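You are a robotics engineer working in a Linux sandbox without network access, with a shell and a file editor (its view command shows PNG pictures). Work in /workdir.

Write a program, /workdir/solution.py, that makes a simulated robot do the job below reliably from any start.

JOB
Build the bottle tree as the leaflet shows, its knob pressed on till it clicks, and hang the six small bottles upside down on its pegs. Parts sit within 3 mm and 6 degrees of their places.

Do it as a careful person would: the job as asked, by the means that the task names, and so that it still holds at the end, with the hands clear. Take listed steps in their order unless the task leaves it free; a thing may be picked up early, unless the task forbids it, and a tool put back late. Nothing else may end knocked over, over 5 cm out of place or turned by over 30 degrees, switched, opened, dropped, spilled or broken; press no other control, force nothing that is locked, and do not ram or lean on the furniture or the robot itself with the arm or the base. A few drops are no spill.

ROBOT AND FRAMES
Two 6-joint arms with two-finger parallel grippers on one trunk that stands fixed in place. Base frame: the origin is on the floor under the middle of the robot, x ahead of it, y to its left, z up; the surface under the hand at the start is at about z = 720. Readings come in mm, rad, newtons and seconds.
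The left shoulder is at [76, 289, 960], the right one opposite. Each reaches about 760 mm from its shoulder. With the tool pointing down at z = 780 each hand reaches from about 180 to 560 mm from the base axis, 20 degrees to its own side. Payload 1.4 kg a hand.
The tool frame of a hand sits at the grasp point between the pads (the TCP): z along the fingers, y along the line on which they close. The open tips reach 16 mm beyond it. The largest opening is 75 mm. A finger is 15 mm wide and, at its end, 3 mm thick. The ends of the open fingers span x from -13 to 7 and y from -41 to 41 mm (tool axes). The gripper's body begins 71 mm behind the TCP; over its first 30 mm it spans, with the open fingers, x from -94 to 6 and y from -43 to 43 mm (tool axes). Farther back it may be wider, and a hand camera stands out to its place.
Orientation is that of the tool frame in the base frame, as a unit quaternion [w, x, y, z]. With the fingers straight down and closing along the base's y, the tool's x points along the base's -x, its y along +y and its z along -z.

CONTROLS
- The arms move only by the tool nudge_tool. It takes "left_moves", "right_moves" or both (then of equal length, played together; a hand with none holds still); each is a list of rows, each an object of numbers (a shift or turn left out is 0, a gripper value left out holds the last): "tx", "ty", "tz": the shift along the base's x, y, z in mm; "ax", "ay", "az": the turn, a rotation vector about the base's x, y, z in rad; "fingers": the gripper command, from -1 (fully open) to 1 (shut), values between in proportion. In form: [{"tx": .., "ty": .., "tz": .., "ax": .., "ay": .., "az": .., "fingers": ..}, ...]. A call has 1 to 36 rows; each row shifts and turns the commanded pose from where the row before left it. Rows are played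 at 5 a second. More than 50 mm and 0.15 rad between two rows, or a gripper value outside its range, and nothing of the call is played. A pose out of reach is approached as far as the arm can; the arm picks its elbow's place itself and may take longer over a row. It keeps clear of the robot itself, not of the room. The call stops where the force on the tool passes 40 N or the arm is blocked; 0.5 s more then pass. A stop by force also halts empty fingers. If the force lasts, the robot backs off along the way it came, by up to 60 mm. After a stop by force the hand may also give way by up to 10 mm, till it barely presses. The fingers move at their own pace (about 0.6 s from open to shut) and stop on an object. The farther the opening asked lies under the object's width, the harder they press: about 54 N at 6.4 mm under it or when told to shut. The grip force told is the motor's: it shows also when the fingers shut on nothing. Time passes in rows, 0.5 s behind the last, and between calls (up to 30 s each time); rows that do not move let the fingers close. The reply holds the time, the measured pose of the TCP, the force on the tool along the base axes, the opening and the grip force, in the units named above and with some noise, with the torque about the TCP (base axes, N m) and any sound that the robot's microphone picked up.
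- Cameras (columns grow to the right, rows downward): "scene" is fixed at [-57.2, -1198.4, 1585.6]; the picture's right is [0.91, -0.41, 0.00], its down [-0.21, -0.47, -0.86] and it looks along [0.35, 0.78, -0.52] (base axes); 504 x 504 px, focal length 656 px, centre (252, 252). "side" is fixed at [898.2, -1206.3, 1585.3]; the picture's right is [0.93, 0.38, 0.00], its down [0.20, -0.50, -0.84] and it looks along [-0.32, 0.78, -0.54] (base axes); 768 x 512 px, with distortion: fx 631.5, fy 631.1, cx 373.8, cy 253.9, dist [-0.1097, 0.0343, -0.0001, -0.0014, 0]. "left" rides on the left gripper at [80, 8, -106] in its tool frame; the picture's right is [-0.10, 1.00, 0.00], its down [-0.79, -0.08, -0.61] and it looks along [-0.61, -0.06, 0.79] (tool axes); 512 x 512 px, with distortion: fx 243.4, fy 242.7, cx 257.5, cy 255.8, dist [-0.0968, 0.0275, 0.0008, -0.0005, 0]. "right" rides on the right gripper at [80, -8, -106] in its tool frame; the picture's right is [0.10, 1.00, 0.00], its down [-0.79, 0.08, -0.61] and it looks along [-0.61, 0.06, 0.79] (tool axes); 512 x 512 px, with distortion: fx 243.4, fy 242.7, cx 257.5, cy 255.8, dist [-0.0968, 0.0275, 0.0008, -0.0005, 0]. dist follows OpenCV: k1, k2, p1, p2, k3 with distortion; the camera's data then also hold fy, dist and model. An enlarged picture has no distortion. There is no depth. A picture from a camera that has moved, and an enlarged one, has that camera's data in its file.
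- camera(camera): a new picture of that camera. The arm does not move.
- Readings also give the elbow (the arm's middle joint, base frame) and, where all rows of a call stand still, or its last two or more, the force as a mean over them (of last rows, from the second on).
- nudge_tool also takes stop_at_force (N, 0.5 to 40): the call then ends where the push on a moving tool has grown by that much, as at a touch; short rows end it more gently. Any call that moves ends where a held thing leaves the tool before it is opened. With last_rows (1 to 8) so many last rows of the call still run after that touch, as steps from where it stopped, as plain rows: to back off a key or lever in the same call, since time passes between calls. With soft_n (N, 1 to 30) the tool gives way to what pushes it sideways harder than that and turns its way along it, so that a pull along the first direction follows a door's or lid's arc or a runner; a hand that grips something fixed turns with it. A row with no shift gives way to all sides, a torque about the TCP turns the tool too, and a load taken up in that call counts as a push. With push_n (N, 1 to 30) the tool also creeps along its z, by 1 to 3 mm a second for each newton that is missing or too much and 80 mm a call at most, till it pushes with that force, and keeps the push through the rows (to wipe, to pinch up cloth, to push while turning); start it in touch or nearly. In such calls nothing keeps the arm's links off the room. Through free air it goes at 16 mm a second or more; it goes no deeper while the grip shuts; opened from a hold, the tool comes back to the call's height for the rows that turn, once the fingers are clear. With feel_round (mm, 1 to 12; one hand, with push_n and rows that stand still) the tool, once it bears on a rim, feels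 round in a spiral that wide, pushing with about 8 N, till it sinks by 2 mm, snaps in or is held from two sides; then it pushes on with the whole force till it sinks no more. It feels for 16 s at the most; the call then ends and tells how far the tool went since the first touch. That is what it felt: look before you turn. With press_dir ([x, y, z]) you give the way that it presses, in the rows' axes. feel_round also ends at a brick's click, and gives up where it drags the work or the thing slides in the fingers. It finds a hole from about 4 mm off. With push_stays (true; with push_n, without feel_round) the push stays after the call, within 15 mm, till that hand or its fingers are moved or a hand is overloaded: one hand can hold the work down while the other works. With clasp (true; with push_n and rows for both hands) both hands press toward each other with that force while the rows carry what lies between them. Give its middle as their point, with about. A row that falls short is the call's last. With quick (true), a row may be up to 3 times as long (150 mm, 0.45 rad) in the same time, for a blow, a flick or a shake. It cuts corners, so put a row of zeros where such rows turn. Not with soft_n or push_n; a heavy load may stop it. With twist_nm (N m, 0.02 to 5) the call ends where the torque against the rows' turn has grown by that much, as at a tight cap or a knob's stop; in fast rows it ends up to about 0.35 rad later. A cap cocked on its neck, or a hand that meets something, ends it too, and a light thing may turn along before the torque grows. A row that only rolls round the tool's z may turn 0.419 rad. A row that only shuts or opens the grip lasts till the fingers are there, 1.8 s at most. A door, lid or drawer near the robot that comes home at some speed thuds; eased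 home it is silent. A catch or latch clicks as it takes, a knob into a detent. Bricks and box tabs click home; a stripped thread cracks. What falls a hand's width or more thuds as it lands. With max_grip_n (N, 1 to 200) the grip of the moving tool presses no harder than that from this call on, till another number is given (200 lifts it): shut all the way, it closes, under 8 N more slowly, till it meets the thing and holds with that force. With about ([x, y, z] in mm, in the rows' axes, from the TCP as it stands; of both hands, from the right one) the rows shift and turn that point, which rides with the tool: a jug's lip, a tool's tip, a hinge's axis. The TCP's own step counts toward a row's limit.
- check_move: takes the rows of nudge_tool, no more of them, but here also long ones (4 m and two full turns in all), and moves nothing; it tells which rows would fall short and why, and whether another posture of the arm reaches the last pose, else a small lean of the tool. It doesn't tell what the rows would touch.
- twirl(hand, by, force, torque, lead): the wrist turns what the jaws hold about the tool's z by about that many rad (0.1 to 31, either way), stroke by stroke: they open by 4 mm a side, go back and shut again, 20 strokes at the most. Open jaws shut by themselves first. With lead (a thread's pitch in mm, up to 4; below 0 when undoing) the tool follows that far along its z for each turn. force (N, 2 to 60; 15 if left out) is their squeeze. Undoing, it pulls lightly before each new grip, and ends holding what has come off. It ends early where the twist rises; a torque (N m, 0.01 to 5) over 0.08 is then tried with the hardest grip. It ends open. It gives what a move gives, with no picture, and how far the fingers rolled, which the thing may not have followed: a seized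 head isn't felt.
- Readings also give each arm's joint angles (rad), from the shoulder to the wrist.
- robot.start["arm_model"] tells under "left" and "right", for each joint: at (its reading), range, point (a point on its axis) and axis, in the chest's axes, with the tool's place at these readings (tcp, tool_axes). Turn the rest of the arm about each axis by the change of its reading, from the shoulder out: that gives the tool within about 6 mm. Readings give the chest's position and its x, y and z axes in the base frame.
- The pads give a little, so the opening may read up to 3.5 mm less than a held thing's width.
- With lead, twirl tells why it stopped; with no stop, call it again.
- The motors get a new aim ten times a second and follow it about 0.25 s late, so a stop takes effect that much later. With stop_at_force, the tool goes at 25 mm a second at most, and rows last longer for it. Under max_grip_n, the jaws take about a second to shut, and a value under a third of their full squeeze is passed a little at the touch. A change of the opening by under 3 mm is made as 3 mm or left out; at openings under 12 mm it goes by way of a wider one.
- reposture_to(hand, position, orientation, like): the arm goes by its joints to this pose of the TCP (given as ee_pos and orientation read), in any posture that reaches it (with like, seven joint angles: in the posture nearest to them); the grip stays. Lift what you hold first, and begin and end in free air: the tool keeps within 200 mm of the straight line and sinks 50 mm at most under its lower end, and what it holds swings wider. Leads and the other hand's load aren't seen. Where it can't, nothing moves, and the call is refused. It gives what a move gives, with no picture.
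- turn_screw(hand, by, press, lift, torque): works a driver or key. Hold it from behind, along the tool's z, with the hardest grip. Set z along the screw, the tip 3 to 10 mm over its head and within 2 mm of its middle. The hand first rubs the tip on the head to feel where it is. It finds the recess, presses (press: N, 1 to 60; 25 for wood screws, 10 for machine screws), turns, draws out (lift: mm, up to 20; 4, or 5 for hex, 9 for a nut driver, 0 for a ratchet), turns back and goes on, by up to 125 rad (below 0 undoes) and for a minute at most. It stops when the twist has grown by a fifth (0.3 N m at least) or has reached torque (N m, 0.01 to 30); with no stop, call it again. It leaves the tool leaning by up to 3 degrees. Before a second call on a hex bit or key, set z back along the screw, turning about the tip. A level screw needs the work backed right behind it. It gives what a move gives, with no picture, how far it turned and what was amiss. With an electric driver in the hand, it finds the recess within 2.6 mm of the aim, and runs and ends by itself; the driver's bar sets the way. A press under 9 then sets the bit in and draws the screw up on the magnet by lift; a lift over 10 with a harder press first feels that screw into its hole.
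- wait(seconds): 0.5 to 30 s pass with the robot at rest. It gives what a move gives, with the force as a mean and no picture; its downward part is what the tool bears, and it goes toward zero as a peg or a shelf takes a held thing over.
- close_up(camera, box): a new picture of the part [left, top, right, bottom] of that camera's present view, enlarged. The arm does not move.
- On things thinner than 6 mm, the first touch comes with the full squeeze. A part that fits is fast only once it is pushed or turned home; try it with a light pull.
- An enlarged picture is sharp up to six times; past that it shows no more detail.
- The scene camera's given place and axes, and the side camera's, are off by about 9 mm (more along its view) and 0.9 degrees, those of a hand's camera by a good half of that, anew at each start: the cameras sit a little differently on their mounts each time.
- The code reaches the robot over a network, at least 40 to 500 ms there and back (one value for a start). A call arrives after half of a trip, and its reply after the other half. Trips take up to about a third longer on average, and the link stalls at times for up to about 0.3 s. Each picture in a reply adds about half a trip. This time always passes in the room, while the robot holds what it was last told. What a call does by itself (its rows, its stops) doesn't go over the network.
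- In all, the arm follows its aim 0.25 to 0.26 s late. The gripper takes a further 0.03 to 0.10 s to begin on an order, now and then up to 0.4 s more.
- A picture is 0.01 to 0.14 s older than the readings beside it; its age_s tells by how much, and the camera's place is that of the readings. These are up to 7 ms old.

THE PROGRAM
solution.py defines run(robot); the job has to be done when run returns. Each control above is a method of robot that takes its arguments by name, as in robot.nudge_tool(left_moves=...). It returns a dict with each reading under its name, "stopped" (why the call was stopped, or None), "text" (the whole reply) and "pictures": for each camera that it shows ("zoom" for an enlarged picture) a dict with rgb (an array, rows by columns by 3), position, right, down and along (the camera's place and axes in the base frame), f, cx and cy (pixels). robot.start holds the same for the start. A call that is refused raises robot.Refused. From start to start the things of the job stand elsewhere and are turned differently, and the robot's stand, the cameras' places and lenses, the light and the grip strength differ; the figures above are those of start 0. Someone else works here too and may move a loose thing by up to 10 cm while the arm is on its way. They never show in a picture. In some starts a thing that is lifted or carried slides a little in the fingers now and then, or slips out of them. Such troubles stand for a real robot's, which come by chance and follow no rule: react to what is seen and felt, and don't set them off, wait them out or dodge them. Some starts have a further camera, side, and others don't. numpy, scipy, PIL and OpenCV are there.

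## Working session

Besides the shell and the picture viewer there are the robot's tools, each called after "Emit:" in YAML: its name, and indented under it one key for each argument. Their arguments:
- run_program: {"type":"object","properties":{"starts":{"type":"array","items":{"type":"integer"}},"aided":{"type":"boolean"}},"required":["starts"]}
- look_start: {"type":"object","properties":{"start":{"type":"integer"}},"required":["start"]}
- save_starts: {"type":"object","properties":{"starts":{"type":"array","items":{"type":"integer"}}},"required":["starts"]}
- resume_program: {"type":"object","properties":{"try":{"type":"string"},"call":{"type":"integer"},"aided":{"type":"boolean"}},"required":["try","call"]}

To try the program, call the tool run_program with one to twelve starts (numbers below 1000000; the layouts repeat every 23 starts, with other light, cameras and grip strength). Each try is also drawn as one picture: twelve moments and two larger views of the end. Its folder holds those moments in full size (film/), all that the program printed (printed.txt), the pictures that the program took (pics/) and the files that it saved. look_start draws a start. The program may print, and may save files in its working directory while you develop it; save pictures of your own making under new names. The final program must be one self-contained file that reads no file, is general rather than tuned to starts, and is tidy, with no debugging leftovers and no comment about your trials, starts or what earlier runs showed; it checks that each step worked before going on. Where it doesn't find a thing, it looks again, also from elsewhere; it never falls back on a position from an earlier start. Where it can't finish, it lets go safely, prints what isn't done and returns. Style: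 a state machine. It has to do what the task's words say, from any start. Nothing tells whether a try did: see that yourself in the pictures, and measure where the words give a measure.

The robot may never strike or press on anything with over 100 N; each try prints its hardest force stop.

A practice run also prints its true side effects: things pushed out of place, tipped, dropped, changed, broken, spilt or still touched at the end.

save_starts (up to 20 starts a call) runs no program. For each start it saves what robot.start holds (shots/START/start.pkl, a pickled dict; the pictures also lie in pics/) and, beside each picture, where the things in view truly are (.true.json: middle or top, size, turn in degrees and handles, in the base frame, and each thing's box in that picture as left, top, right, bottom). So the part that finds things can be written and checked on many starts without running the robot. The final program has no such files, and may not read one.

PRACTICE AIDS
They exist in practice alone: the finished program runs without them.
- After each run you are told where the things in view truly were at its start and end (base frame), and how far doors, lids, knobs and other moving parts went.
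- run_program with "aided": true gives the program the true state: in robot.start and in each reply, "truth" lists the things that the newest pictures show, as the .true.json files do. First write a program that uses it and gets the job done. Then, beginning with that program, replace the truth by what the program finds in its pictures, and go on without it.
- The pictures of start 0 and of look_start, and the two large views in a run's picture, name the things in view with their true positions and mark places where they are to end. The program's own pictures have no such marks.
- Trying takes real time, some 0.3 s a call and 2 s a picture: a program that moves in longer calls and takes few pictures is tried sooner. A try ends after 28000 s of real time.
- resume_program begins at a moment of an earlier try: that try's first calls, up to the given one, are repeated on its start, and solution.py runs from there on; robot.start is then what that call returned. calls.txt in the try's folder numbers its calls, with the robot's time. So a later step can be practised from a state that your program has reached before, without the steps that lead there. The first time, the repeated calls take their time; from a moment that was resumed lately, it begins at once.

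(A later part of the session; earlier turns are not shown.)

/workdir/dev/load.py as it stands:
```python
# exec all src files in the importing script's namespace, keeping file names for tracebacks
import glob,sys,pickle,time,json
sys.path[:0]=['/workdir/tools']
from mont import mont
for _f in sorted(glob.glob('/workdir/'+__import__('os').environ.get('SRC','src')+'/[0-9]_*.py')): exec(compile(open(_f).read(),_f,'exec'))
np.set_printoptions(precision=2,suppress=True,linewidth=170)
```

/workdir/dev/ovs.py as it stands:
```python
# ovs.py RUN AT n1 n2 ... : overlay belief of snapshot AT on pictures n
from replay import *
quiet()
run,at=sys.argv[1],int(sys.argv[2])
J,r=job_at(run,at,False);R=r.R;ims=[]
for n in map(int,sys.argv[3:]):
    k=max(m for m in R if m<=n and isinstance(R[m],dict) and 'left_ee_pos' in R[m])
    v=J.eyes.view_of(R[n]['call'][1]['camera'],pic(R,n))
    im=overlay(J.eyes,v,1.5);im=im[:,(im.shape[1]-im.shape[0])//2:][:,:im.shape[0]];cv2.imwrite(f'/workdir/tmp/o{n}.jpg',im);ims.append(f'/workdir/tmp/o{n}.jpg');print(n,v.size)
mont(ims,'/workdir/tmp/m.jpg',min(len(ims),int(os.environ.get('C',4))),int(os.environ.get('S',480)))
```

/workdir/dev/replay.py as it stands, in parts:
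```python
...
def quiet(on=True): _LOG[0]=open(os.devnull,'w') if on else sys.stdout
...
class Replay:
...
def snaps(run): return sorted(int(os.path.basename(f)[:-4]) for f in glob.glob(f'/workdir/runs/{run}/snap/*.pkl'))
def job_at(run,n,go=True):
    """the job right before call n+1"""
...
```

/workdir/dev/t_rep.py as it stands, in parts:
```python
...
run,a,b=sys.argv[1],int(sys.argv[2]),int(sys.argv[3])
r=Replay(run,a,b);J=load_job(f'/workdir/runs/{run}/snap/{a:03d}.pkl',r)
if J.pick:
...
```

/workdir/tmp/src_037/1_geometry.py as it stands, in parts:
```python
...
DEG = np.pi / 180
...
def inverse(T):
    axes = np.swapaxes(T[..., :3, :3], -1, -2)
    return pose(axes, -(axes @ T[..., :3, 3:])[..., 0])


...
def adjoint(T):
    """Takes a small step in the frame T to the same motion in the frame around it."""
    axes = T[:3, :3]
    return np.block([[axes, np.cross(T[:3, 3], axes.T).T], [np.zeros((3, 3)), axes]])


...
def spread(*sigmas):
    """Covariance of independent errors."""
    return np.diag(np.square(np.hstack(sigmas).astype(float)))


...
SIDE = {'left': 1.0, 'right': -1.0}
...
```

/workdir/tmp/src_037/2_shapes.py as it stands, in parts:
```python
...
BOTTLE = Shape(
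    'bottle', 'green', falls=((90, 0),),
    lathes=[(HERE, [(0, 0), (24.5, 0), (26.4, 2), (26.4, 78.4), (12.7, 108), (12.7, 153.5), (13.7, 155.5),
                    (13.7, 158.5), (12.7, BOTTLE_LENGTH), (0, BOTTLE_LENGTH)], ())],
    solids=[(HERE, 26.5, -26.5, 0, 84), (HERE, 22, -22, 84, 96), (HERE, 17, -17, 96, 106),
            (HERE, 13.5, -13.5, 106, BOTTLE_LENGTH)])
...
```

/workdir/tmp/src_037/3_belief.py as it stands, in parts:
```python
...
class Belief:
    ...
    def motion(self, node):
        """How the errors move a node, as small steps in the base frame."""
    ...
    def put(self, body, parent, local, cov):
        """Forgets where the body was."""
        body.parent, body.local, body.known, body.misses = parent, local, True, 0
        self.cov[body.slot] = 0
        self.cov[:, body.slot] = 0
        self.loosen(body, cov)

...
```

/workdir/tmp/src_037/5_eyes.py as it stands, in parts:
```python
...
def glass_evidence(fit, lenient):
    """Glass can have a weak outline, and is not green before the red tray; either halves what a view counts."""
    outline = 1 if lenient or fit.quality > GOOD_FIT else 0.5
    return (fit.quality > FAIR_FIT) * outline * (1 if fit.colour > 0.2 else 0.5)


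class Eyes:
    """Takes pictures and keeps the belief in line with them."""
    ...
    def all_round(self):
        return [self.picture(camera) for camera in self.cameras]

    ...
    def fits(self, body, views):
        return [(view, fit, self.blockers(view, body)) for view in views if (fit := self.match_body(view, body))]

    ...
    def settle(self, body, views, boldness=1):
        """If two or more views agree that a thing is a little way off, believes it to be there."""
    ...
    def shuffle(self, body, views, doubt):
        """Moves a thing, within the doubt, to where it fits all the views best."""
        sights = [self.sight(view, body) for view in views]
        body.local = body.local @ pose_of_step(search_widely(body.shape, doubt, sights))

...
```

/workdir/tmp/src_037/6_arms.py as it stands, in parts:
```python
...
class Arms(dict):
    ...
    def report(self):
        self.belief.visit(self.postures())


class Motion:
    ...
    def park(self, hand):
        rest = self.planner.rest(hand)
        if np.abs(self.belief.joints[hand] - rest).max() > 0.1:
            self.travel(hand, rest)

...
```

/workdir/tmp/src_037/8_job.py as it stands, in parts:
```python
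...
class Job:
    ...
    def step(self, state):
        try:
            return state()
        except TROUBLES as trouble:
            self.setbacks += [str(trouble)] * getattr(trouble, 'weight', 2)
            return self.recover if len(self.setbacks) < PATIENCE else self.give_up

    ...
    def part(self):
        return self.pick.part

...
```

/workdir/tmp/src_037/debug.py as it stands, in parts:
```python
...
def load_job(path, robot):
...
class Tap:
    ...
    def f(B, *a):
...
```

```bash
cd /workdir && cat src/4_vision.py
```

```text
# --------------------------------------------------------------------------------------- vision

def picture_pose(picture):
    axes = np.column_stack([picture['right'], picture['down'], picture['along']])
    return pose(Rotation.from_matrix(axes).as_matrix(), picture['position'])


def sample(image, pixels):
    pixels = pixels.astype(np.float32)
    return cv2.remap(image, pixels[..., 0], pixels[..., 1], cv2.INTER_LINEAR,
                     borderMode=cv2.BORDER_REPLICATE)


class View:
    """One picture, with its colours taken relative to the grey of the table."""

    def __init__(self, camera, picture, postures, grey=None):
        self.camera, self.postures = camera, postures
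        self.focal = np.array([picture['f'], picture.get('fy', picture['f'])], float)
        self.centre = np.array([picture['cx'], picture['cy']], float) - 0.5
        self.lens = np.zeros(5) if picture.get('dist') is None else np.array(picture['dist'], float)
        self.rgb = np.asarray(picture['rgb'])[..., :3]
        self.size = np.array(self.rgb.shape[1::-1])
        self.grey = self.table_grey(picture_pose(picture)) if grey is None else grey

    def table_grey(self, T):
        """The usual colour of what is pale and bright where the table is."""
        table = np.mgrid[320:700:8, -450:450:8, TABLE:TABLE + 1].reshape(3, -1).T
        table = carry(inverse(T), table)
        colours = sample(self.rgb, self.pixels(table[self.shows(table)])[None])[0].astype(float).clip(1)
        paleness = colours.min(1) / colours.max(1)
        colours = colours[paleness >= min(0.7, np.percentile(paleness, 70))]
        return np.median(colours[colours.sum(1) > 0.6 * np.percentile(colours.sum(1), 80)], 0)

    def pixels(self, points):
        """Where points of the camera's frame show through its lens."""
        depth = np.maximum(points[..., 2], 1e-3)
        x, y = points[..., 0] / depth, points[..., 1] / depth
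        k1, k2, p1, p2, k3 = self.lens
        r = x * x + y * y
        scale = 1 + r * (k1 + r * (k2 + r * k3)) + 2 * p1 * y + 2 * p2 * x
        return np.stack([x * scale + p2 * r, y * scale + p1 * r], -1) * self.focal + self.centre

    def rays(self, pixels):
        flat = cv2.undistortPoints(((pixels - self.centre) / self.focal)[:, None], np.eye(3), self.lens)
        return np.c_[flat[:, 0], np.ones(len(flat))]

    def shows(self, points):
        pixels = self.pixels(points)
        return ((points[..., 2] > 20) & (norm(points[..., :2]) < 1.9 * points[..., 2])
                & ((pixels > 3) & (pixels < self.size - 4)).all(-1))

    @lru_cache(8)
    def layers(self, colour):
        """The smoothed picture, with a fourth layer that tells how much a pixel has that colour."""
        image = cv2.GaussianBlur(self.rgb / self.grey.astype(np.float32), (0, 0), 0.7)
        red, green, blue = cv2.split(image)
        total = red + green + blue + 0.2
        redness = (red - np.maximum(green, blue)) / total
        if colour == 'red':
            share = ramp(redness, 0.12, 0.32)
        elif colour == 'green':
            share = ramp((green - np.maximum(red, blue)) / total, 0.01, 0.09)
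        elif colour == 'brown':
            share = ramp((red - blue) / total, 0.04, 0.12) * ramp(redness, 0.28, 0.18)
        elif colour == 'white':
            share = ramp(np.minimum(green, blue), 0.7, 1.4)
        else:
            share = ramp(total, 2.6, 1.2)
        return np.dstack([image, share]).astype(np.float32)

    @lru_cache(8)
    def directions(self, colour, blur):
        """At a coarse scale: the way edges run, and the way the colour grows."""
        image = cv2.GaussianBlur(self.layers(colour), (0, 0), blur)
        dx, dy = [cv2.Sobel(image, cv2.CV_32F, *order, scale=blur / 8) for order in ((1, 0), (0, 1))]
        xx, yy, xy = [np.einsum('ijk,ijk->ij', a[..., :3], b[..., :3]) for a, b in ((dx, dx), (dy, dy), (dx, dy))]
        weight = 1 / (xx + yy + 0.03 ** 2)
        return np.dstack([(xx - yy) * weight, 2 * xy * weight, 2.5 * dx[..., 3], 2.5 * dy[..., 3]])


def hidden(points, blockers):
    """Which points, given in the camera's frame, lie behind one of the (shape, pose) pairs."""
    result = np.zeros(len(points), bool)
    for shape, T in blockers:
        back = inverse(T)
        result |= shape.hides(back[:3, 3], carry(back, points))
    return result


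def coloured(blockers, colour):
    return [(shape, T) for shape, T in blockers if shape.colour == colour]


class Outline:
    """The visible lines of a shape that stands at T in the camera's frame, as points in the picture."""

    def __init__(self, view, shape, T, blockers):
        self.view, self.shape = view, shape
        eye, focal = inverse(T)[:3, 3], view.focal[0]
        spacing = np.clip(focal * shape.radius / norm(shape.middle - eye) / 18, 1.2, 3.5)
        points, tangents, normals, rim = shape.outline(eye, spacing / focal)
        keep = view.shows(carry(T, points))
        keep[keep] = ~shape.hides(eye, (points + 0.3 * normals)[keep])
        points, tangents, normals, rim = points[keep], tangents[keep], normals[keep], rim[keep]
        seen = carry(T, points)
        out = unit(np.cross(tangents, points - eye))
        out = (out * np.where((out * normals).sum(1) < 0, -1, 1)[:, None]) @ T[:3, :3].T
        margin = out * (3 * seen[:, 2:] / focal + 0.5)
        keep = ~hidden(np.vstack([seen + margin, seen - margin]), blockers).reshape(2, -1).any(0)
        self.plain = (rim & ~hidden(3 * (seen + 0.6 * margin), coloured(blockers, shape.colour) + [(shape, T)]))[keep]
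        points, tangents, seen, out = points[keep], tangents[keep], seen[keep], out[keep]
        self.points, self.count = points, len(points)
        self.pixels = view.pixels(seen)
        self.scale = focal / norm(seen)
        rates = np.stack([view.pixels(seen + 0.01 * axis) - self.pixels for axis in np.eye(3)], -1) / 0.01
        self.along = unit((rates @ (tangents @ T[:3, :3].T)[..., None])[..., 0])
        self.out = self.along[:, ::-1] * (1, -1)
        self.out *= np.sign(np.einsum('ij,ijk,ik->i', self.out, rates, out))[:, None]
        rates = rates @ T[:3, :3]
        self.rates = np.concatenate([rates, np.cross(points[:, None], rates)], -1)
        self.outward_rates = np.einsum('ij,ijk->ik', self.out, self.rates)

    def doubt(self, cov):
        """How far off the lines may be, in pixels."""
        return np.sqrt(((self.outward_rates @ cov) * self.outward_rates).sum(1).mean())

    def scores(self, steps, blur, some=None):
        """How well the lines, or some of their points, would lie on edges after each of the steps."""
        some = slice(None, None, max(self.count // 110, 1)) if some is None else some
        (x, y), plain = self.out[some].T, self.plain[some]
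        wanted = np.stack([x * x - y * y, 2 * x * y, -x * plain, -y * plain], 1)
        pixels = self.pixels[some] + (self.rates[some] @ steps.T).transpose(2, 0, 1)
        found = sample(self.view.directions(self.shape.colour, blur), pixels)
        return found.reshape(len(steps), -1) @ wanted.ravel() / len(wanted)

    def edges(self, reach):
        """For each point: how far outward the best edge lies, its contrast, and the colour inside."""
        offsets = np.arange(-reach - 1, reach + 1.1, 0.5)
        lines = self.pixels[:, None] + offsets[:, None] * self.out[:, None]
        layers = self.view.layers(self.shape.colour)
        before, at, after = [sample(layers, lines + side * self.along[:, None]) for side in (-1.5, 0, 1.5)]
        profile = (before + at + after) / 3
        slope = profile[:, 2:] - profile[:, :-2]
        steep = norm(slope[..., :3])
        crossing = norm((after - before)[:, 2:-2, :3]) / 3
        contrast = (steep[:, 1:-1] - crossing).clip(0) / (0.4 + norm(profile[:, 2:-2, :3]))
        peak = (steep[:, 1:-1] > steep[:, :-2]) & (steep[:, 1:-1] >= steep[:, 2:])
        favour = 1 + np.clip(-6 * slope[:, 1:-1, 3], -0.7, 1.0) * self.plain[:, None]
        merit = peak * np.sqrt(contrast) * favour * np.exp(-(offsets[2:-2] / reach) ** 2)
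        rows, best = np.arange(self.count), merit.argmax(1)
        a, b, c = [steep[rows, best + k] for k in range(3)]
        offset = offsets[best + 2] + 0.25 * (a - c) / np.minimum(a - 2 * b + c, -1e-9) * peak[rows, best]
        return offset, contrast[rows, best] * peak[rows, best], profile[:, 1, 3]


@dataclass
class Match:
    """A shape fitted to one picture: its pose, the cost around it, how well it fits, and the mm searched."""
    T: np.ndarray
    information: np.ndarray
    pull: np.ndarray
    quality: float
    colour: float
    weight: float
    surprise: float
    scope: float


FEWEST_POINTS = 14
DRAWS = np.random.default_rng(0).standard_normal((1500, 6))


def blur_for(pixels):
    return 2 ** int(np.clip(np.log2(pixels) + 0.5, 0, 3))


def search_widely(shape, cov, sights):
    """A step that puts a shape's outline near its edges, by rounds of ever closer trials.

    sights: for each view the pose in which the shape is expected there, and what may hide it.
    """
    values, vectors = np.linalg.eigh(cov)
    root = vectors * np.sqrt(values.clip(0))
    draws = np.zeros((1, 6))
    for width in 1.3 * 0.45 ** np.arange(7):
        best = draws[0]
        outlines = [Outline(view, shape, T @ pose_of_step(root @ best), blockers) for view, T, blockers in sights]
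        doubts = {outline: width * outline.doubt(cov) for outline in outlines if outline.count >= FEWEST_POINTS}
        if max(doubts.values(), default=0) < 1.3:
            break
        draws, scores = np.vstack([draws, np.resize(draws, DRAWS.shape) + width * DRAWS]), []
        for outline, doubt in doubts.items():
            blur = blur_for(min(0.3 * doubt, 0.12 * shape.radius * outline.scale.mean()))
            scores.append(outline.scores((draws - best) @ root.T, blur))
        scores = np.average(scores, 0, [min(outline.count, 60) for outline in doubts])
        draws = draws[np.argsort(0.004 * (draws ** 2).sum(1) - scores)[:12]]
    return root @ draws[0]


def match(view, shape, T, cov, blockers):
    """Fits a shape expected at T, give or take cov; None if too little of it is in view."""
    step = np.r_[search_widely(shape, cov, [(view, T, blockers)]), 0]
    prior = block_diag(cov, 0.3 ** 2)
    for reach in (5, 3, 2.5):
        start, fitted = step, T @ pose_of_step(step[:6])
        outline = Outline(view, shape, fitted, blockers)
        if outline.count < FEWEST_POINTS:
            return None
        offset, contrast, colour = outline.edges(reach)
        rates = np.c_[outline.outward_rates, outline.plain]
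        offset = offset - rates[:, 6] * start[6]
        noise = np.hypot(0.45, 0.12 * outline.scale)
        trust = ramp(contrast, 0.012, 0.07) / noise ** 2 * min(1, 60 / outline.count)
        for _ in range(4):
            miss = offset - rates @ (step - start)
            weights = trust / (1 + (miss / (0.8 * reach * noise)) ** 2) ** 2
            information, pull = (rates.T * weights) @ rates, rates.T @ (weights * offset)
            force = np.linalg.solve(np.eye(7) + information @ prior, pull + information @ start)
            step = prior @ force
    good = ramp(contrast, 0.012, 0.03) * ramp(np.abs(offset - rates @ (step - start)) / noise, 3.0, 1.5)
    share = np.where(outline.plain, 1.0, 0.25)
    to_middle = adjoint(pose(fitted[:3, :3].T, shape.middle))
    depth = norm(carry(fitted, shape.middle))
    across = np.hypot(0.12, 0.2 * depth / view.focal[0])
    model = block_diag(to_middle @ spread(across, across, 0.003 * depth, [0.003] * 3) @ to_middle.T, prior[6, 6])
    soften = np.linalg.inv(np.eye(7) + information @ model)
    return Match(fitted, (soften @ information)[:6, :6], (soften @ (pull + information[:, 6] * start[6]))[:6],
                 good @ share / share.sum(), colour @ outline.plain / max(outline.plain.sum(), 1),
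                 share.sum(), float(force[:6] @ step[:6]), outline.doubt(cov) / outline.scale.mean())


GRID = 4.0
GRID_X, GRID_Y = np.arange(170, 900, GRID), np.arange(-760, 760, GRID)


def scan(evidence, shape, rest):
    """Scores and likely poses on the table of a shape that rests so, best first.

    evidence: for each view its pose and a mask of the pixels that nothing known accounts for.
    """
    coloured_views = [(view, T, np.dstack([view.layers(shape.colour)[..., 3] * free, free]))
                      for view, T, free in evidence]
    solids = carry_solids(rest, shape.solids)
    reach = int((shape.radius + norm(carry(rest, shape.middle)[:2]) + 20) / GRID)
    around = np.mgrid[-reach:reach + 1, -reach:reach + 1].transpose(1, 2, 0) * GRID
    upright = abs(rest[2, 2]) > 0.99
    yaws = np.arange(0, (shape.period if upright else 2 * np.pi) or 0.01, 12 * DEG)
    top = (solids[:, 2] + np.abs(solids[:, 5]) * solids[:, 8]
           + norm(solids[:, 3:5]) * (solids[:, 6] + solids[:, 7])).max()
    levels = int(np.clip(top / 14, 2, 7))
    sides = (0,) if upright else (-1, 1)
    cuts = []
    for height in (np.arange(levels) + 0.5) * top / levels:
        plane = np.stack(np.broadcast_arrays(GRID_X[:, None], GRID_Y, TABLE + height), -1)
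        votes = np.zeros(plane.shape[:2] + (2,), np.float32)
        for view, T, layers in coloured_views:
            seen = carry(inverse(T), plane).astype(np.float32)
            votes += sample(layers, view.pixels(seen)) * view.shows(seen)[..., None]
        cuts.append((np.dstack([around, np.full(around.shape[:2], height)]), votes))
    scores = np.zeros((len(yaws), len(GRID_X), len(GRID_Y)), np.float32)
    for k, yaw in enumerate(yaws):
        sums = sizes = 0
        for cut, votes in cuts:
            turned = carry(spin(2, -yaw), cut)
            gap = distances(turned, solids)
            zones = np.float32([gap < 0] + [(gap > 7) & (gap < 18) & (side * turned[..., 1] >= 0) for side in sides])
            sums += np.array([cv2.filter2D(votes, -1, zone, borderType=cv2.BORDER_CONSTANT) for zone in zones])
            sizes += zones.sum((1, 2), keepdims=True)
        seen, shares = (sums[..., 1] / sizes).min(0), sums[..., 0] / (sums[..., 1] + 1)
        scores[k] = (shares[0] - shares[1:].max(0)) * seen / (seen + 0.6)
    best = scores.max(0)
    peaks = np.argwhere((best == cv2.dilate(best, np.ones((7, 7)))) & (best > 0.04))
    return [(best[i, j], shift(GRID_X[i], GRID_Y[j], TABLE) @ spin(2, yaws[scores[:, i, j].argmax()]) @ rest)
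            for i, j in sorted(peaks, key=lambda peak: -best[tuple(peak)])]


TUMBLE_REACH = 36
TUMBLE_SHIFTS = np.mgrid[-TUMBLE_REACH:TUMBLE_REACH + 1:6, -TUMBLE_REACH:TUMBLE_REACH + 1:6, 1:18:8].reshape(3, -1).T


def tumble(shape, spot, cameras):
    """Likely poses of a shape that lies anyhow on or about a spot, best first.

    cameras: for each view its pose.
    """
    cameras = [(view, inverse(T), blur_for(2.5 * view.focal[0] / norm(T[:3, 3] - spot))) for view, T in cameras]
    found = []
    for tilt in np.arange(0, 181, 18) * DEG:
        for turn in np.arange(0.01, shape.period or 0.1, 20 * DEG):
            yaws = np.linspace(0, 2 * np.pi, int(19 * np.sin(tilt)) + 1, endpoint=False)
            for T in shift(*spot) @ spin(2, yaws) @ shape.tipped(tilt, turn):
                steps = np.hstack([TUMBLE_SHIFTS @ T[:3, :3], 0 * TUMBLE_SHIFTS])
                scores = np.zeros(len(steps))
                for view, back, blur in cameras:
                    outline = Outline(view, shape, back @ T, [])
                    scores += outline.count and outline.scores(steps, blur).clip(0)
                found.append((scores.max(), shift(*TUMBLE_SHIFTS[scores.argmax()]) @ T))
    return [T for _, T in sorted(found, key=lambda option: -option[0])]
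```

```bash
cd /workdir/dev && export OMP_NUM_THREADS=1 OPENBLAS_NUM_THREADS=1 && cat > t_glass414.py <<'E'
from replay import *
quiet()
run='037_start414'
old=Eyes.confirm
def conf(self,body,views,lenient):
    r=old(self,body,views,lenient)
    if body.shape is BOTTLE:
        print(r,[(v.camera,round(f.quality,2),round(f.colour,2),int(f.weight),int(f.surprise)) for v,f,_ in self.fits(body,views)]);self.arms.report()
    return r
Eyes.confirm=conf
for a,b in ((520,525),(526,530),(531,536),(730,735),(736,741)):
    print(a)
    r=Replay(run,a,b);J=load_job(f'/workdir/runs/{run}/snap/{a:03d}.pkl',r)
    try: J.step(getattr(J,J.debug_state))
    except Done: pass
E
python t_glass414.py; C=2 S=700 python ovs.py 037_start414 735 732 733 734 735
```

```text
520
False [('right', np.float64(0.68), np.float64(0.64), 103, 1), ('side', np.float64(0.35), np.float64(0.72), 22, 0)]
526
True [('side', np.float64(0.35), np.float64(0.69), 21, 0), ('right', np.float64(0.7), np.float64(0.63), 103, 2)]
531
False [('right', np.float64(0.67), np.float64(0.64), 103, 0), ('side', np.float64(0.34), np.float64(0.66), 21, 0)]
730
True [('scene', np.float64(1.0), np.float64(0.42), 14, 0), ('right', np.float64(1.0), np.float64(0.88), 16, 0), ('left', np.float64(0.71), np.float64(0.51), 15, 1), ('side', np.float64(0.96), np.float64(0.78), 44, 2)]
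True [('right', np.float64(0.49), np.float64(0.44), 21, 2), ('side', np.float64(0.82), np.float64(0.85), 39, 38)]
False [('scene', np.float64(0.17), np.float64(0.19), 20, 0), ('right', np.float64(0.32), np.float64(0.41), 48, 11), ('left', np.float64(0.28), np.float64(0.14), 38, 2), ('side', np.float64(0.47), np.float64(0.67), 43, 29)]
True [('right', np.float64(0.95), np.float64(0.38), 43, 1), ('left', np.float64(0.82), np.float64(0.77), 18, 1), ('side', np.float64(1.0), np.float64(0.97), 22, 0)]
True [('right', np.float64(0.81), np.float64(0.39), 28, 6), ('left', np.float64(0.73), np.float64(0.15), 26, 3), ('side', np.float64(0.94), np.float64(0.42), 27, 6)]
True [('right', np.float64(0.85), np.float64(0.12), 50, 2), ('left', np.float64(0.74), np.float64(0.56), 38, 2), ('side', np.float64(0.95), np.float64(0.96), 38, 0)]
736
False [('scene', np.float64(0.13), np.float64(0.21), 19, 0), ('side', np.float64(0.47), np.float64(0.62), 42, 32), ('left', np.float64(0.24), np.float64(0.15), 36, 1), ('right', np.float64(0.18), np.float64(0.43), 50, 4)]
732 [504 504]
733 [512 512]
734 [512 512]
735 [768 512]
```

View /workdir/tmp/m.jpg

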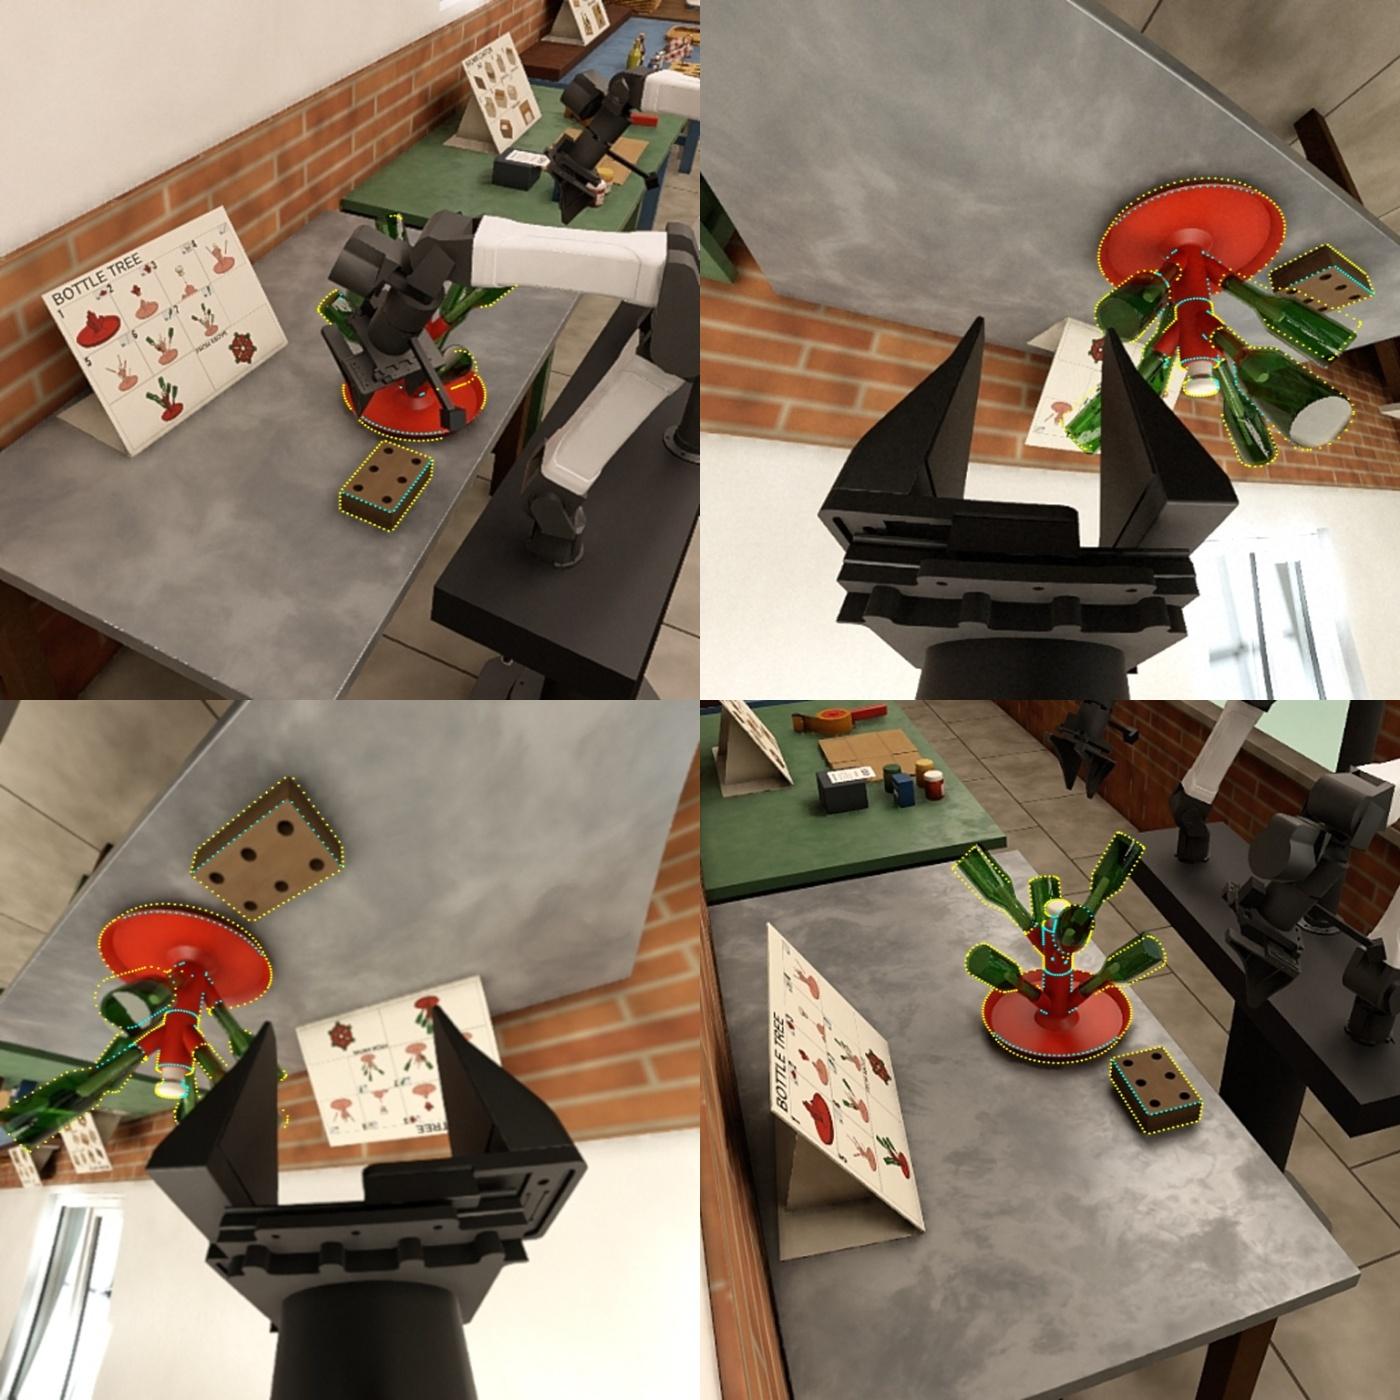

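```bash
cd /workdir/dev && export OMP_NUM_THREADS=1 OPENBLAS_NUM_THREADS=1 && cat > t_hung.py <<'E'
from replay import *
quiet()
np.set_printoptions(precision=1,suppress=True)
for run in sys.argv[1:]:
    last={}
    for n in snaps(run):
        J,r=job_at(run,n,False)
        for s in J.seats:
            if s.part and s.part.shape is BOTTLE and s.part.parent is s.owner:
                T=inverse(s.frame)@s.part.local@s.kind.tip
                d=np.r_[T[:3,3],T[:2,2]/DEG]
                k=J.bottles.index(s.part)
                if k not in last or np.abs(d-last[k]).max()>0.5: print(run,n,J.debug_state,'bott',k,d)
                last[k]=d
E
python t_hung.py 037_start414; grep -n "class Kind" -A60 ../src/7_planner.py | head -130; C=2 S=700 python ovs.py 037_start414 525 521 523 524 525
```

```text
037_start414 411 check bott 0 [-1.1  0.   1.   6.   0. ]
037_start414 412 choose bott 0 [-1.1  0.1 -0.4  5.2  0. ]
037_start414 469 check bott 3 [-1.1  0.   1.   6.   0. ]
037_start414 520 check bott 2 [-1.1 -0.   1.   6.   0. ]
037_start414 525 recover bott 2 [-0.8  0.2 -2.6  8.5  1.5]
037_start414 568 choose bott 2 [ 0.1  1.  -2.7  8.6  1.2]
037_start414 609 check bott 1 [-1.1 -0.   1.   6.   0. ]
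037_start414 610 choose bott 1 [-1.3  0.8 -0.6  9.1  0.1]
037_start414 611 turn bott 1 [-1.4  1.2 -0.7  9.1  0.6]
037_start414 670 check bott 4 [-1.1  0.   1.   6.  -0. ]
037_start414 671 choose bott 4 [-0.9 -0.4  1.3  6.7  0.7]
037_start414 728 check bott 5 [-1.1  0.   1.   6.   0. ]
037_start414 729 choose bott 5 [0.2 0.1 1.  5.4 1.8]
037_start414 735 recover bott 0 [-1.4 -2.8  2.   5.6  1.5]
037_start414 735 recover bott 4 [ 2.8  7.5  4.3  5.6 -1.2]
037_start414 889 choose bott 5 [-0.4  0.1  0.1  4.2  1.2]
25:class Kind:
26-    """How a part is handled.
27-
28-    standing, fallen, fitting: the holds for taking it as it stands or lies, and for setting it in.
29-    tip: its frame that goes ahead, along -z; depth: how far it goes on; stays: from how far on
30-    it stays there by itself; slump: how it sinks when let go.
31-    forces: the N that are tried in turn to press it home; twist: how far it is turned to and fro meanwhile.
32-    play: how far off it may sit across and along its seat, and by what tilt and turn.
33-    """
34-    shape: Shape
35-    mass: float
36-    standing: list
37-    fallen: list
38-    fitting: list
39-    tip: np.ndarray
40-    depth: float
41-    stays: float
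42-    slump: np.ndarray
43-    forces: tuple
44-    twist: float
45-    play: tuple
46-
47-    @property
48-    def spins(self):
49-        return spin(2, np.arange(0, 2 * np.pi - 0.01, self.shape.period or 15 * DEG))
50-
51-    @property
52-    def rests(self):
53-        """The ways in which it can rest on the table, the best first."""
54-        return [HERE] * (self.shape is not PEG) + self.shape.falls
55-
56-    @property
57-    def resting(self):
58-        """The holds that go with the best of them."""
59-        return self.fallen if self.shape is PEG else self.standing
60-
61-    def makeshifts(self, random):
62-        """Holds on any stem and from any side, for a part that has fallen into a narrow place."""
63-        solids = self.shape.solids
64-        for stem in random.choice(solids[solids[:, 8] >= 7], 9600 // len(self.spins)):
65-            radius, half = stem[6], stem[8]
66-            frame = shift(*stem[:3]) @ spin(2, np.arctan2(stem[4], stem[3])) @ spin(1, np.arccos(stem[5]))
67-            grasp = frame @ grasp_at(*random.uniform((3 - half, -180, 8, 0), (half - 3, 180, 8, 360)))
68-            fingers = carry_balls(grasp, hand_balls(2 * radius))
69-            if (distances(fingers[:, :3], solids) - fingers[:, 3]).min() > -1:
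70-                apart = abs((grasp - self.fitting[0].grasp)[2] @ (0, 0, -BACK_OFF, 1))
71-                yield Hold(grasp, 2 * radius, 2.2 * radius + 9, 8 - apart / 50, tight=True)
72-
73-
74-FROM_ABOVE = ((-160, 0), (-175, 0), (-145, 0.3), (-130, 0.8), (-115, 2))
75-FROM_THE_SIDE = (65, -65, 90, -90, 115, -115)
76-BY_THE_TOP = [Hold(grasp_at(80, lean, 8, roll), 48, 63, cost)
77-              for lean, cost in FROM_ABOVE for roll in (0, -10, 10, 50, 60, 70)]
78-BY_THE_HEAD = [Hold(grasp_at(28, lean, 3), 40, 64, cost) for lean, cost in FROM_ABOVE]
79-BY_THE_END = [Hold(grasp_at(90, lean), 15, 39, cost) for lean, cost in ((-150, 0), (-135, 0), (-120, 0.8))]
80-KINDS = {kind.shape: kind for kind in (
81-    Kind(TIER, mass=0.14, standing=BY_THE_TOP, fitting=BY_THE_TOP,
82-         fallen=[Hold(grasp_at(16, lean, 6, roll), 48, 68)
83-                 for lean in (*FROM_THE_SIDE, 35, -35) for roll in range(0, 120, 20)],
84-         tip=HERE, depth=20, stays=6.5, slump=HERE,
85-         forces=(5, 10, 17, 28), twist=1.5 * DEG, play=(0.25, 2, 0.006, 0.025)),
521 [512 512]
523 [512 512]
524 [512 512]
525 [768 512]
```

View /workdir/tmp/m.jpg

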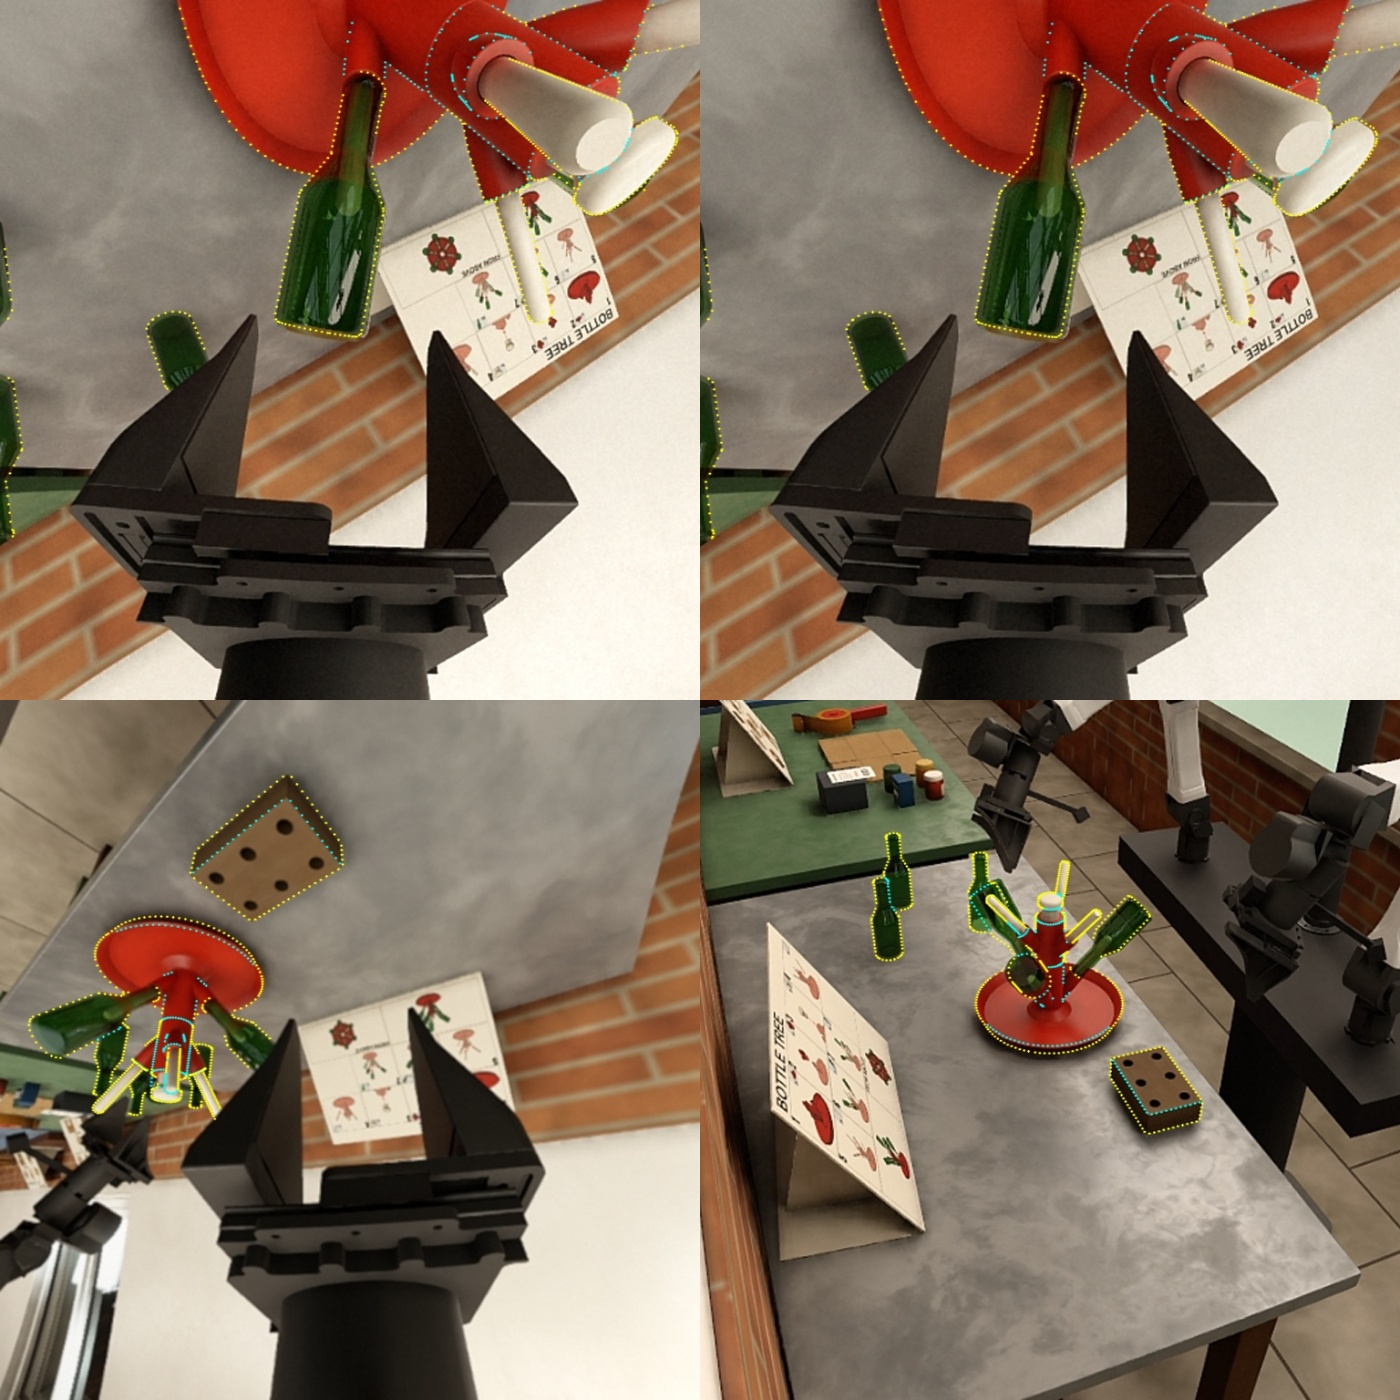

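```bash
cd /workdir/dev && export OMP_NUM_THREADS=1 OPENBLAS_NUM_THREADS=1 && sed -n 85,112p ../src/7_planner.py && cat > t_hung2.py <<'E'
from replay import *
quiet()
np.set_printoptions(precision=1,suppress=True)
for run in sys.argv[1:]:
    for n in snaps(run)[::-1]:
        J,r=job_at(run,n,False)
        if J.debug_state=='inspect': break
    else: continue
    r.until=10**6
    for h in SIDE: J.motion.park(h)
    views=J.eyes.all_round()
    for s in J.seats:
        b=s.part
        if b and b.shape is BOTTLE:
            def d():
                T=inverse(s.frame)@b.local@s.kind.tip
                return np.r_[T[:3,3],T[:2,2]/DEG]
            def q(): return ' '.join(f'{v.camera[:2]}{f.quality:.2f}/{f.colour:.1f}' for v,f,_ in J.eyes.fits(b,views))
            d0,q0=d(),q();keep=b.local
            A=adjoint(s.kind.tip)
            J.eyes.shuffle(b,views,A@spread(1,1,1,0.07,0.07,0.001)@A.T)
            print(run,J.bottles.index(b),d0,q0,'->',d(),q());b.local=keep
E
python t_hung2.py 037_start414 037_start413; tail -5 ../runs/037_start414/printed.txt
```

```text
         forces=(5, 10, 17, 28), twist=1.5 * DEG, play=(0.25, 2, 0.006, 0.025)),
    Kind(KNOB, mass=0.02, standing=BY_THE_HEAD, fitting=BY_THE_HEAD,
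         fallen=[Hold(grasp_at(1, lean, 7), 30, 56) for lean in (0, 25, -25, 50, -50, 75, -75)],
         tip=HERE, depth=12, stays=6.5, slump=HERE,
         forces=(12, 22, 30, 37), twist=0, play=(0.15, 1, 0.004, 0.001)),
    Kind(PEG, mass=0.02, standing=BY_THE_END, fitting=BY_THE_END,
         fallen=[Hold(grasp_at(height, lean, 8), 15, 31, tight=True) for height in (35, 15) for lean in FROM_THE_SIDE],
         tip=HERE, depth=SOCKET_DEPTH, stays=6.5, slump=HERE,
         forces=(5, 8, 11, 14, 18, 23, 28), twist=14 * DEG, play=(0.15, 0.7, 0.008, 0.001)),
    Kind(BOTTLE, mass=0.17,
         standing=[Hold(grasp_at(*grasp), 26, 52, cost) for *grasp, cost in (
             (132, -135, 0, 0), (132, -150, 0, 0.3), (132, -120, 0, 0.3), (132, -105, 6, 1), (132, -95, 8, 2),
             *((146, -89, 10, roll, 2.5) for roll in (0, 5, 10)))],
         fallen=[Hold(grasp_at(128, lean), 26, 52, 1) for lean in (90, 115)],
         fitting=[Hold(grasp_at(32, lean), 53, OPEN, cost) for lean, cost in ((30, 0), (45, 0), (60, 0.8))],
         tip=shift(z=BOTTLE_LENGTH) @ FLIP, depth=PEG_LENGTH - SOCKET_DEPTH, stays=62,
         slump=shift(-1.1, 0, 1) @ spin(1, 6 * DEG), forces=(3, 5), twist=5 * DEG, play=(0.7, 1.5, 0.02, 0.001)))}

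TURNING_HOLDS = [Hold(grasp_at(84, lean, 8, roll + more), 48, 61, cost) for lean, cost in (*FROM_ABOVE, (-138, 0.5))
                 for roll in range(0, 360, 60) for more in (-15, -7, 0, 7, 15)]


@dataclass(eq=False)
class Seat:
    """A place on the tree: where the tip of its part ends, in the frame of the owner."""
    kind: Kind
    owner: Body
    frame: np.ndarray
037_start414 3 [-1.3 -0.   1.3  5.6  0.6] ri0.94/0.4 le0.69/0.8 si1.00/1.0 -> [-1.5  0.   0.9  5.6  0.7] ri0.95/0.4 le0.82/0.8 si1.00/1.0
037_start414 0 [-0.9  0.4 -0.2  5.3  0.5] le0.71/0.5 si0.93/0.8 -> [-0.  -0.   0.2  5.  -0.4] sc1.00/0.5 le0.83/0.6 si0.94/0.8
037_start414 2 [ 0.2  1.  -2.7  8.6  1.2] sc0.13/0.2 ri0.31/0.4 le0.70/0.2 si0.77/0.8 -> [-0.4  0.8  0.4  5.  -1.1] sc0.99/0.2 ri0.73/0.6 le0.80/0.2 si0.96/0.8
037_start414 5 [0.1 0.2 0.6 5.2 1.7] ri0.82/0.1 le0.69/0.5 si0.96/1.0 -> [-0.2  0.4  0.4  6.   2. ] ri0.83/0.1 le0.67/0.6 si0.95/1.0
037_start414 1 [-1.5  1.1 -0.9  8.9  0.5] ri0.47/0.4 si0.75/0.8 -> [-2.4  0.9  0.8  3.2  1.1] ri0.81/0.9 si0.77/0.9
037_start414 4 [-1.  -0.1  1.1  6.6  0.9] ri0.91/0.3 le0.64/0.2 si0.92/0.5 -> [-1.   1.3  1.4  6.6  3.8] ri0.88/0.3 le0.88/0.3 si0.91/0.5
037_start413 2 [-0.9 -0.1  0.6  6.  -0.9] sc0.58/0.0 ri0.80/0.7 le0.68/0.0 si1.00/0.6 -> [-1.1  1.   1.6  6.8  0.3] sc0.55/0.0 ri0.81/0.8 le0.70/0.0 si1.00/0.6
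037_start413 0 [-1.3  0.1  0.5  5.8 -0.6] sc0.96/0.8 ri0.82/0.3 si0.96/0.2 -> [-0.6  0.4  0.5  5.8  0.1] sc0.99/0.8 ri0.86/0.3 si0.95/0.2
037_start413 1 [-1.3 -0.   0.7  5.7  0.4] sc0.95/0.5 le1.00/0.8 si0.95/0.6 -> [-1.7 -0.3  0.7  4.6  0.2] sc0.97/0.5 le1.00/0.7 si0.98/0.6
037_start413 3 [-0.9 -0.6 -0.6  6.1  2. ] sc0.92/0.8 ri0.69/0.2 le0.72/0.6 si0.73/0.7 -> [-0.4 -1.1  0.9  5.9 -1. ] sc0.89/0.9 ri0.86/0.2 le0.76/0.5 si0.75/0.7
037_start413 4 [-1.4  0.3  0.6  4.9  1. ] sc0.97/0.9 ri0.77/0.7 si0.92/0.3 -> [-0.8 -0.4  0.2  5.2 -0.5] sc0.97/0.9 ri0.81/0.8 si0.91/0.3
037_start413 5 [-0.9  0.1  0.1  6.  -1.6] sc0.80/0.3 ri0.93/0.4 le0.80/0.5 si0.90/0.7 -> [-1.7 -0.6  0.1  6.8 -1.5] sc0.81/0.3 ri0.95/0.4 le0.84/0.5 si0.90/0.7
Not done: the lower bottles; the bottle is not to be seen.
calls 1032 t 1572 cpu 346 {'survey': 5, 'turn': 4, 'fetch': 14, 'enter': 14, 'regrip': 0, 'put_down': 0, 'check': 16} ['the bottle is not where it was', 'the bottle is not where it was', 'a part does not show on the tree', 'the bottle is not to be seen', 'the bottle is not to be seen']
```

```bash
cd /workdir/dev && export OMP_NUM_THREADS=1 OPENBLAS_NUM_THREADS=1 && sed -n 112,135p ../src/7_planner.py && cat par.sh && cat > t_hung3.py <<'E'
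from replay import *
quiet()
for run in sys.argv[1:]:
    for n in snaps(run)[::-1]:
        J,r=job_at(run,n,False)
        if J.debug_state=='inspect': break
    else: continue
    out=[]
    for mode in (0,1):
        J,r=job_at(run,n,False)
        r.until=10**6
        try:
            for h in SIDE: J.motion.park(h)
            views=J.eyes.all_round()
        except Done: break
        ev=[]
        for s in J.seats:
            b=s.part
            if b and b.shape is BOTTLE:
                if mode:
                    across,along,tilt,turn=s.kind.play;A=adjoint(s.kind.tip)
                    J.belief.put(b,s.owner,s.frame@s.kind.slump@inverse(s.kind.tip),A@spread(across,across,along,tilt,tilt,turn)@A.T)
                J.eyes.settle(b,views)
                ev.append(float(sum(glass_evidence(f,False) for _,f,_ in J.eyes.fits(b,views))))
        out.append(ev)
    print(run,len(views),*out)
E
ls -d ../runs/03[57]*/replies.pkl | wc -l; time ./par.sh t_hung3.py "$(cd ../runs; ls -d 035*)" "$(cd ../runs; ls -d 037*)"
```

```text
    frame: np.ndarray
    part: Body = None


@dataclass
class Pick:
    """A hand's hold on a part; grasp is that of the hold, spun about the part's axis."""
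    hand: str
    part: Body
    hold: Hold
    grasp: np.ndarray


@dataclass
class Fitting:
    """turn: by how much the tree has to be turned first; frame: the seat's, spun as the tip will be."""
    hand: str
    hold: Hold
    seat: Seat
    turn: float
    frame: np.ndarray

    def sitting(self, out):
        """The pose, in the seat's owner, of the part when it is let go so far out."""
#!/bin/bash
# par.sh script "args1" "args2"
export OMP_NUM_THREADS=1 OPENBLAS_NUM_THREADS=1
cd /workdir/dev
python $1 $2 > ../tmp/o1.txt 2>&1 &
python $1 $3 > ../tmp/o2.txt 2>&1
wait; cat ../tmp/o1.txt ../tmp/o2.txt
16
037_start404 3 [1.5, 1.0, 2.0, 1.5, 3.0, 2.5] [1.5, 1.75, 2.0, 2.0, 3.0, 2.5]
037_start408 4 [1.25, 1.5, 2.5, 3.0, 2.5, 4.0] [1.5, 1.25, 3.0, 3.5, 3.5, 4.0]
037_start409 4 [2.5, 3.0, 2.5, 3.0, 3.0, 2.5] [2.5, 3.0, 2.5, 3.0, 3.0, 2.5]
037_start410 4 [2.5, 2.0, 2.5, 3.0, 2.5, 3.0] [2.5, 2.0, 3.25, 3.5, 2.5, 3.0]
037_start411 4 [3.5, 2.25, 2.0, 3.0, 3.0, 1.5] [3.5, 2.25, 3.0, 3.0, 3.0, 1.5]
037_start412 4 [3.0, 3.0, 3.0, 2.0, 3.0, 2.5] [3.0, 3.0, 3.0, 4.0, 3.0, 2.5]
037_start413 4 [2.5, 3.0, 3.0, 4.0, 3.0, 4.0] [2.5, 3.0, 3.0, 3.5, 3.0, 4.0]
037_start414 4 [3.0, 2.0, 1.5, 2.0, 1.0, 2.5] [3.0, 2.0, 4.0, 2.0, 2.0, 2.5]
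real	0m22.446s
user	0m20.622s
sys	0m0.714s
```

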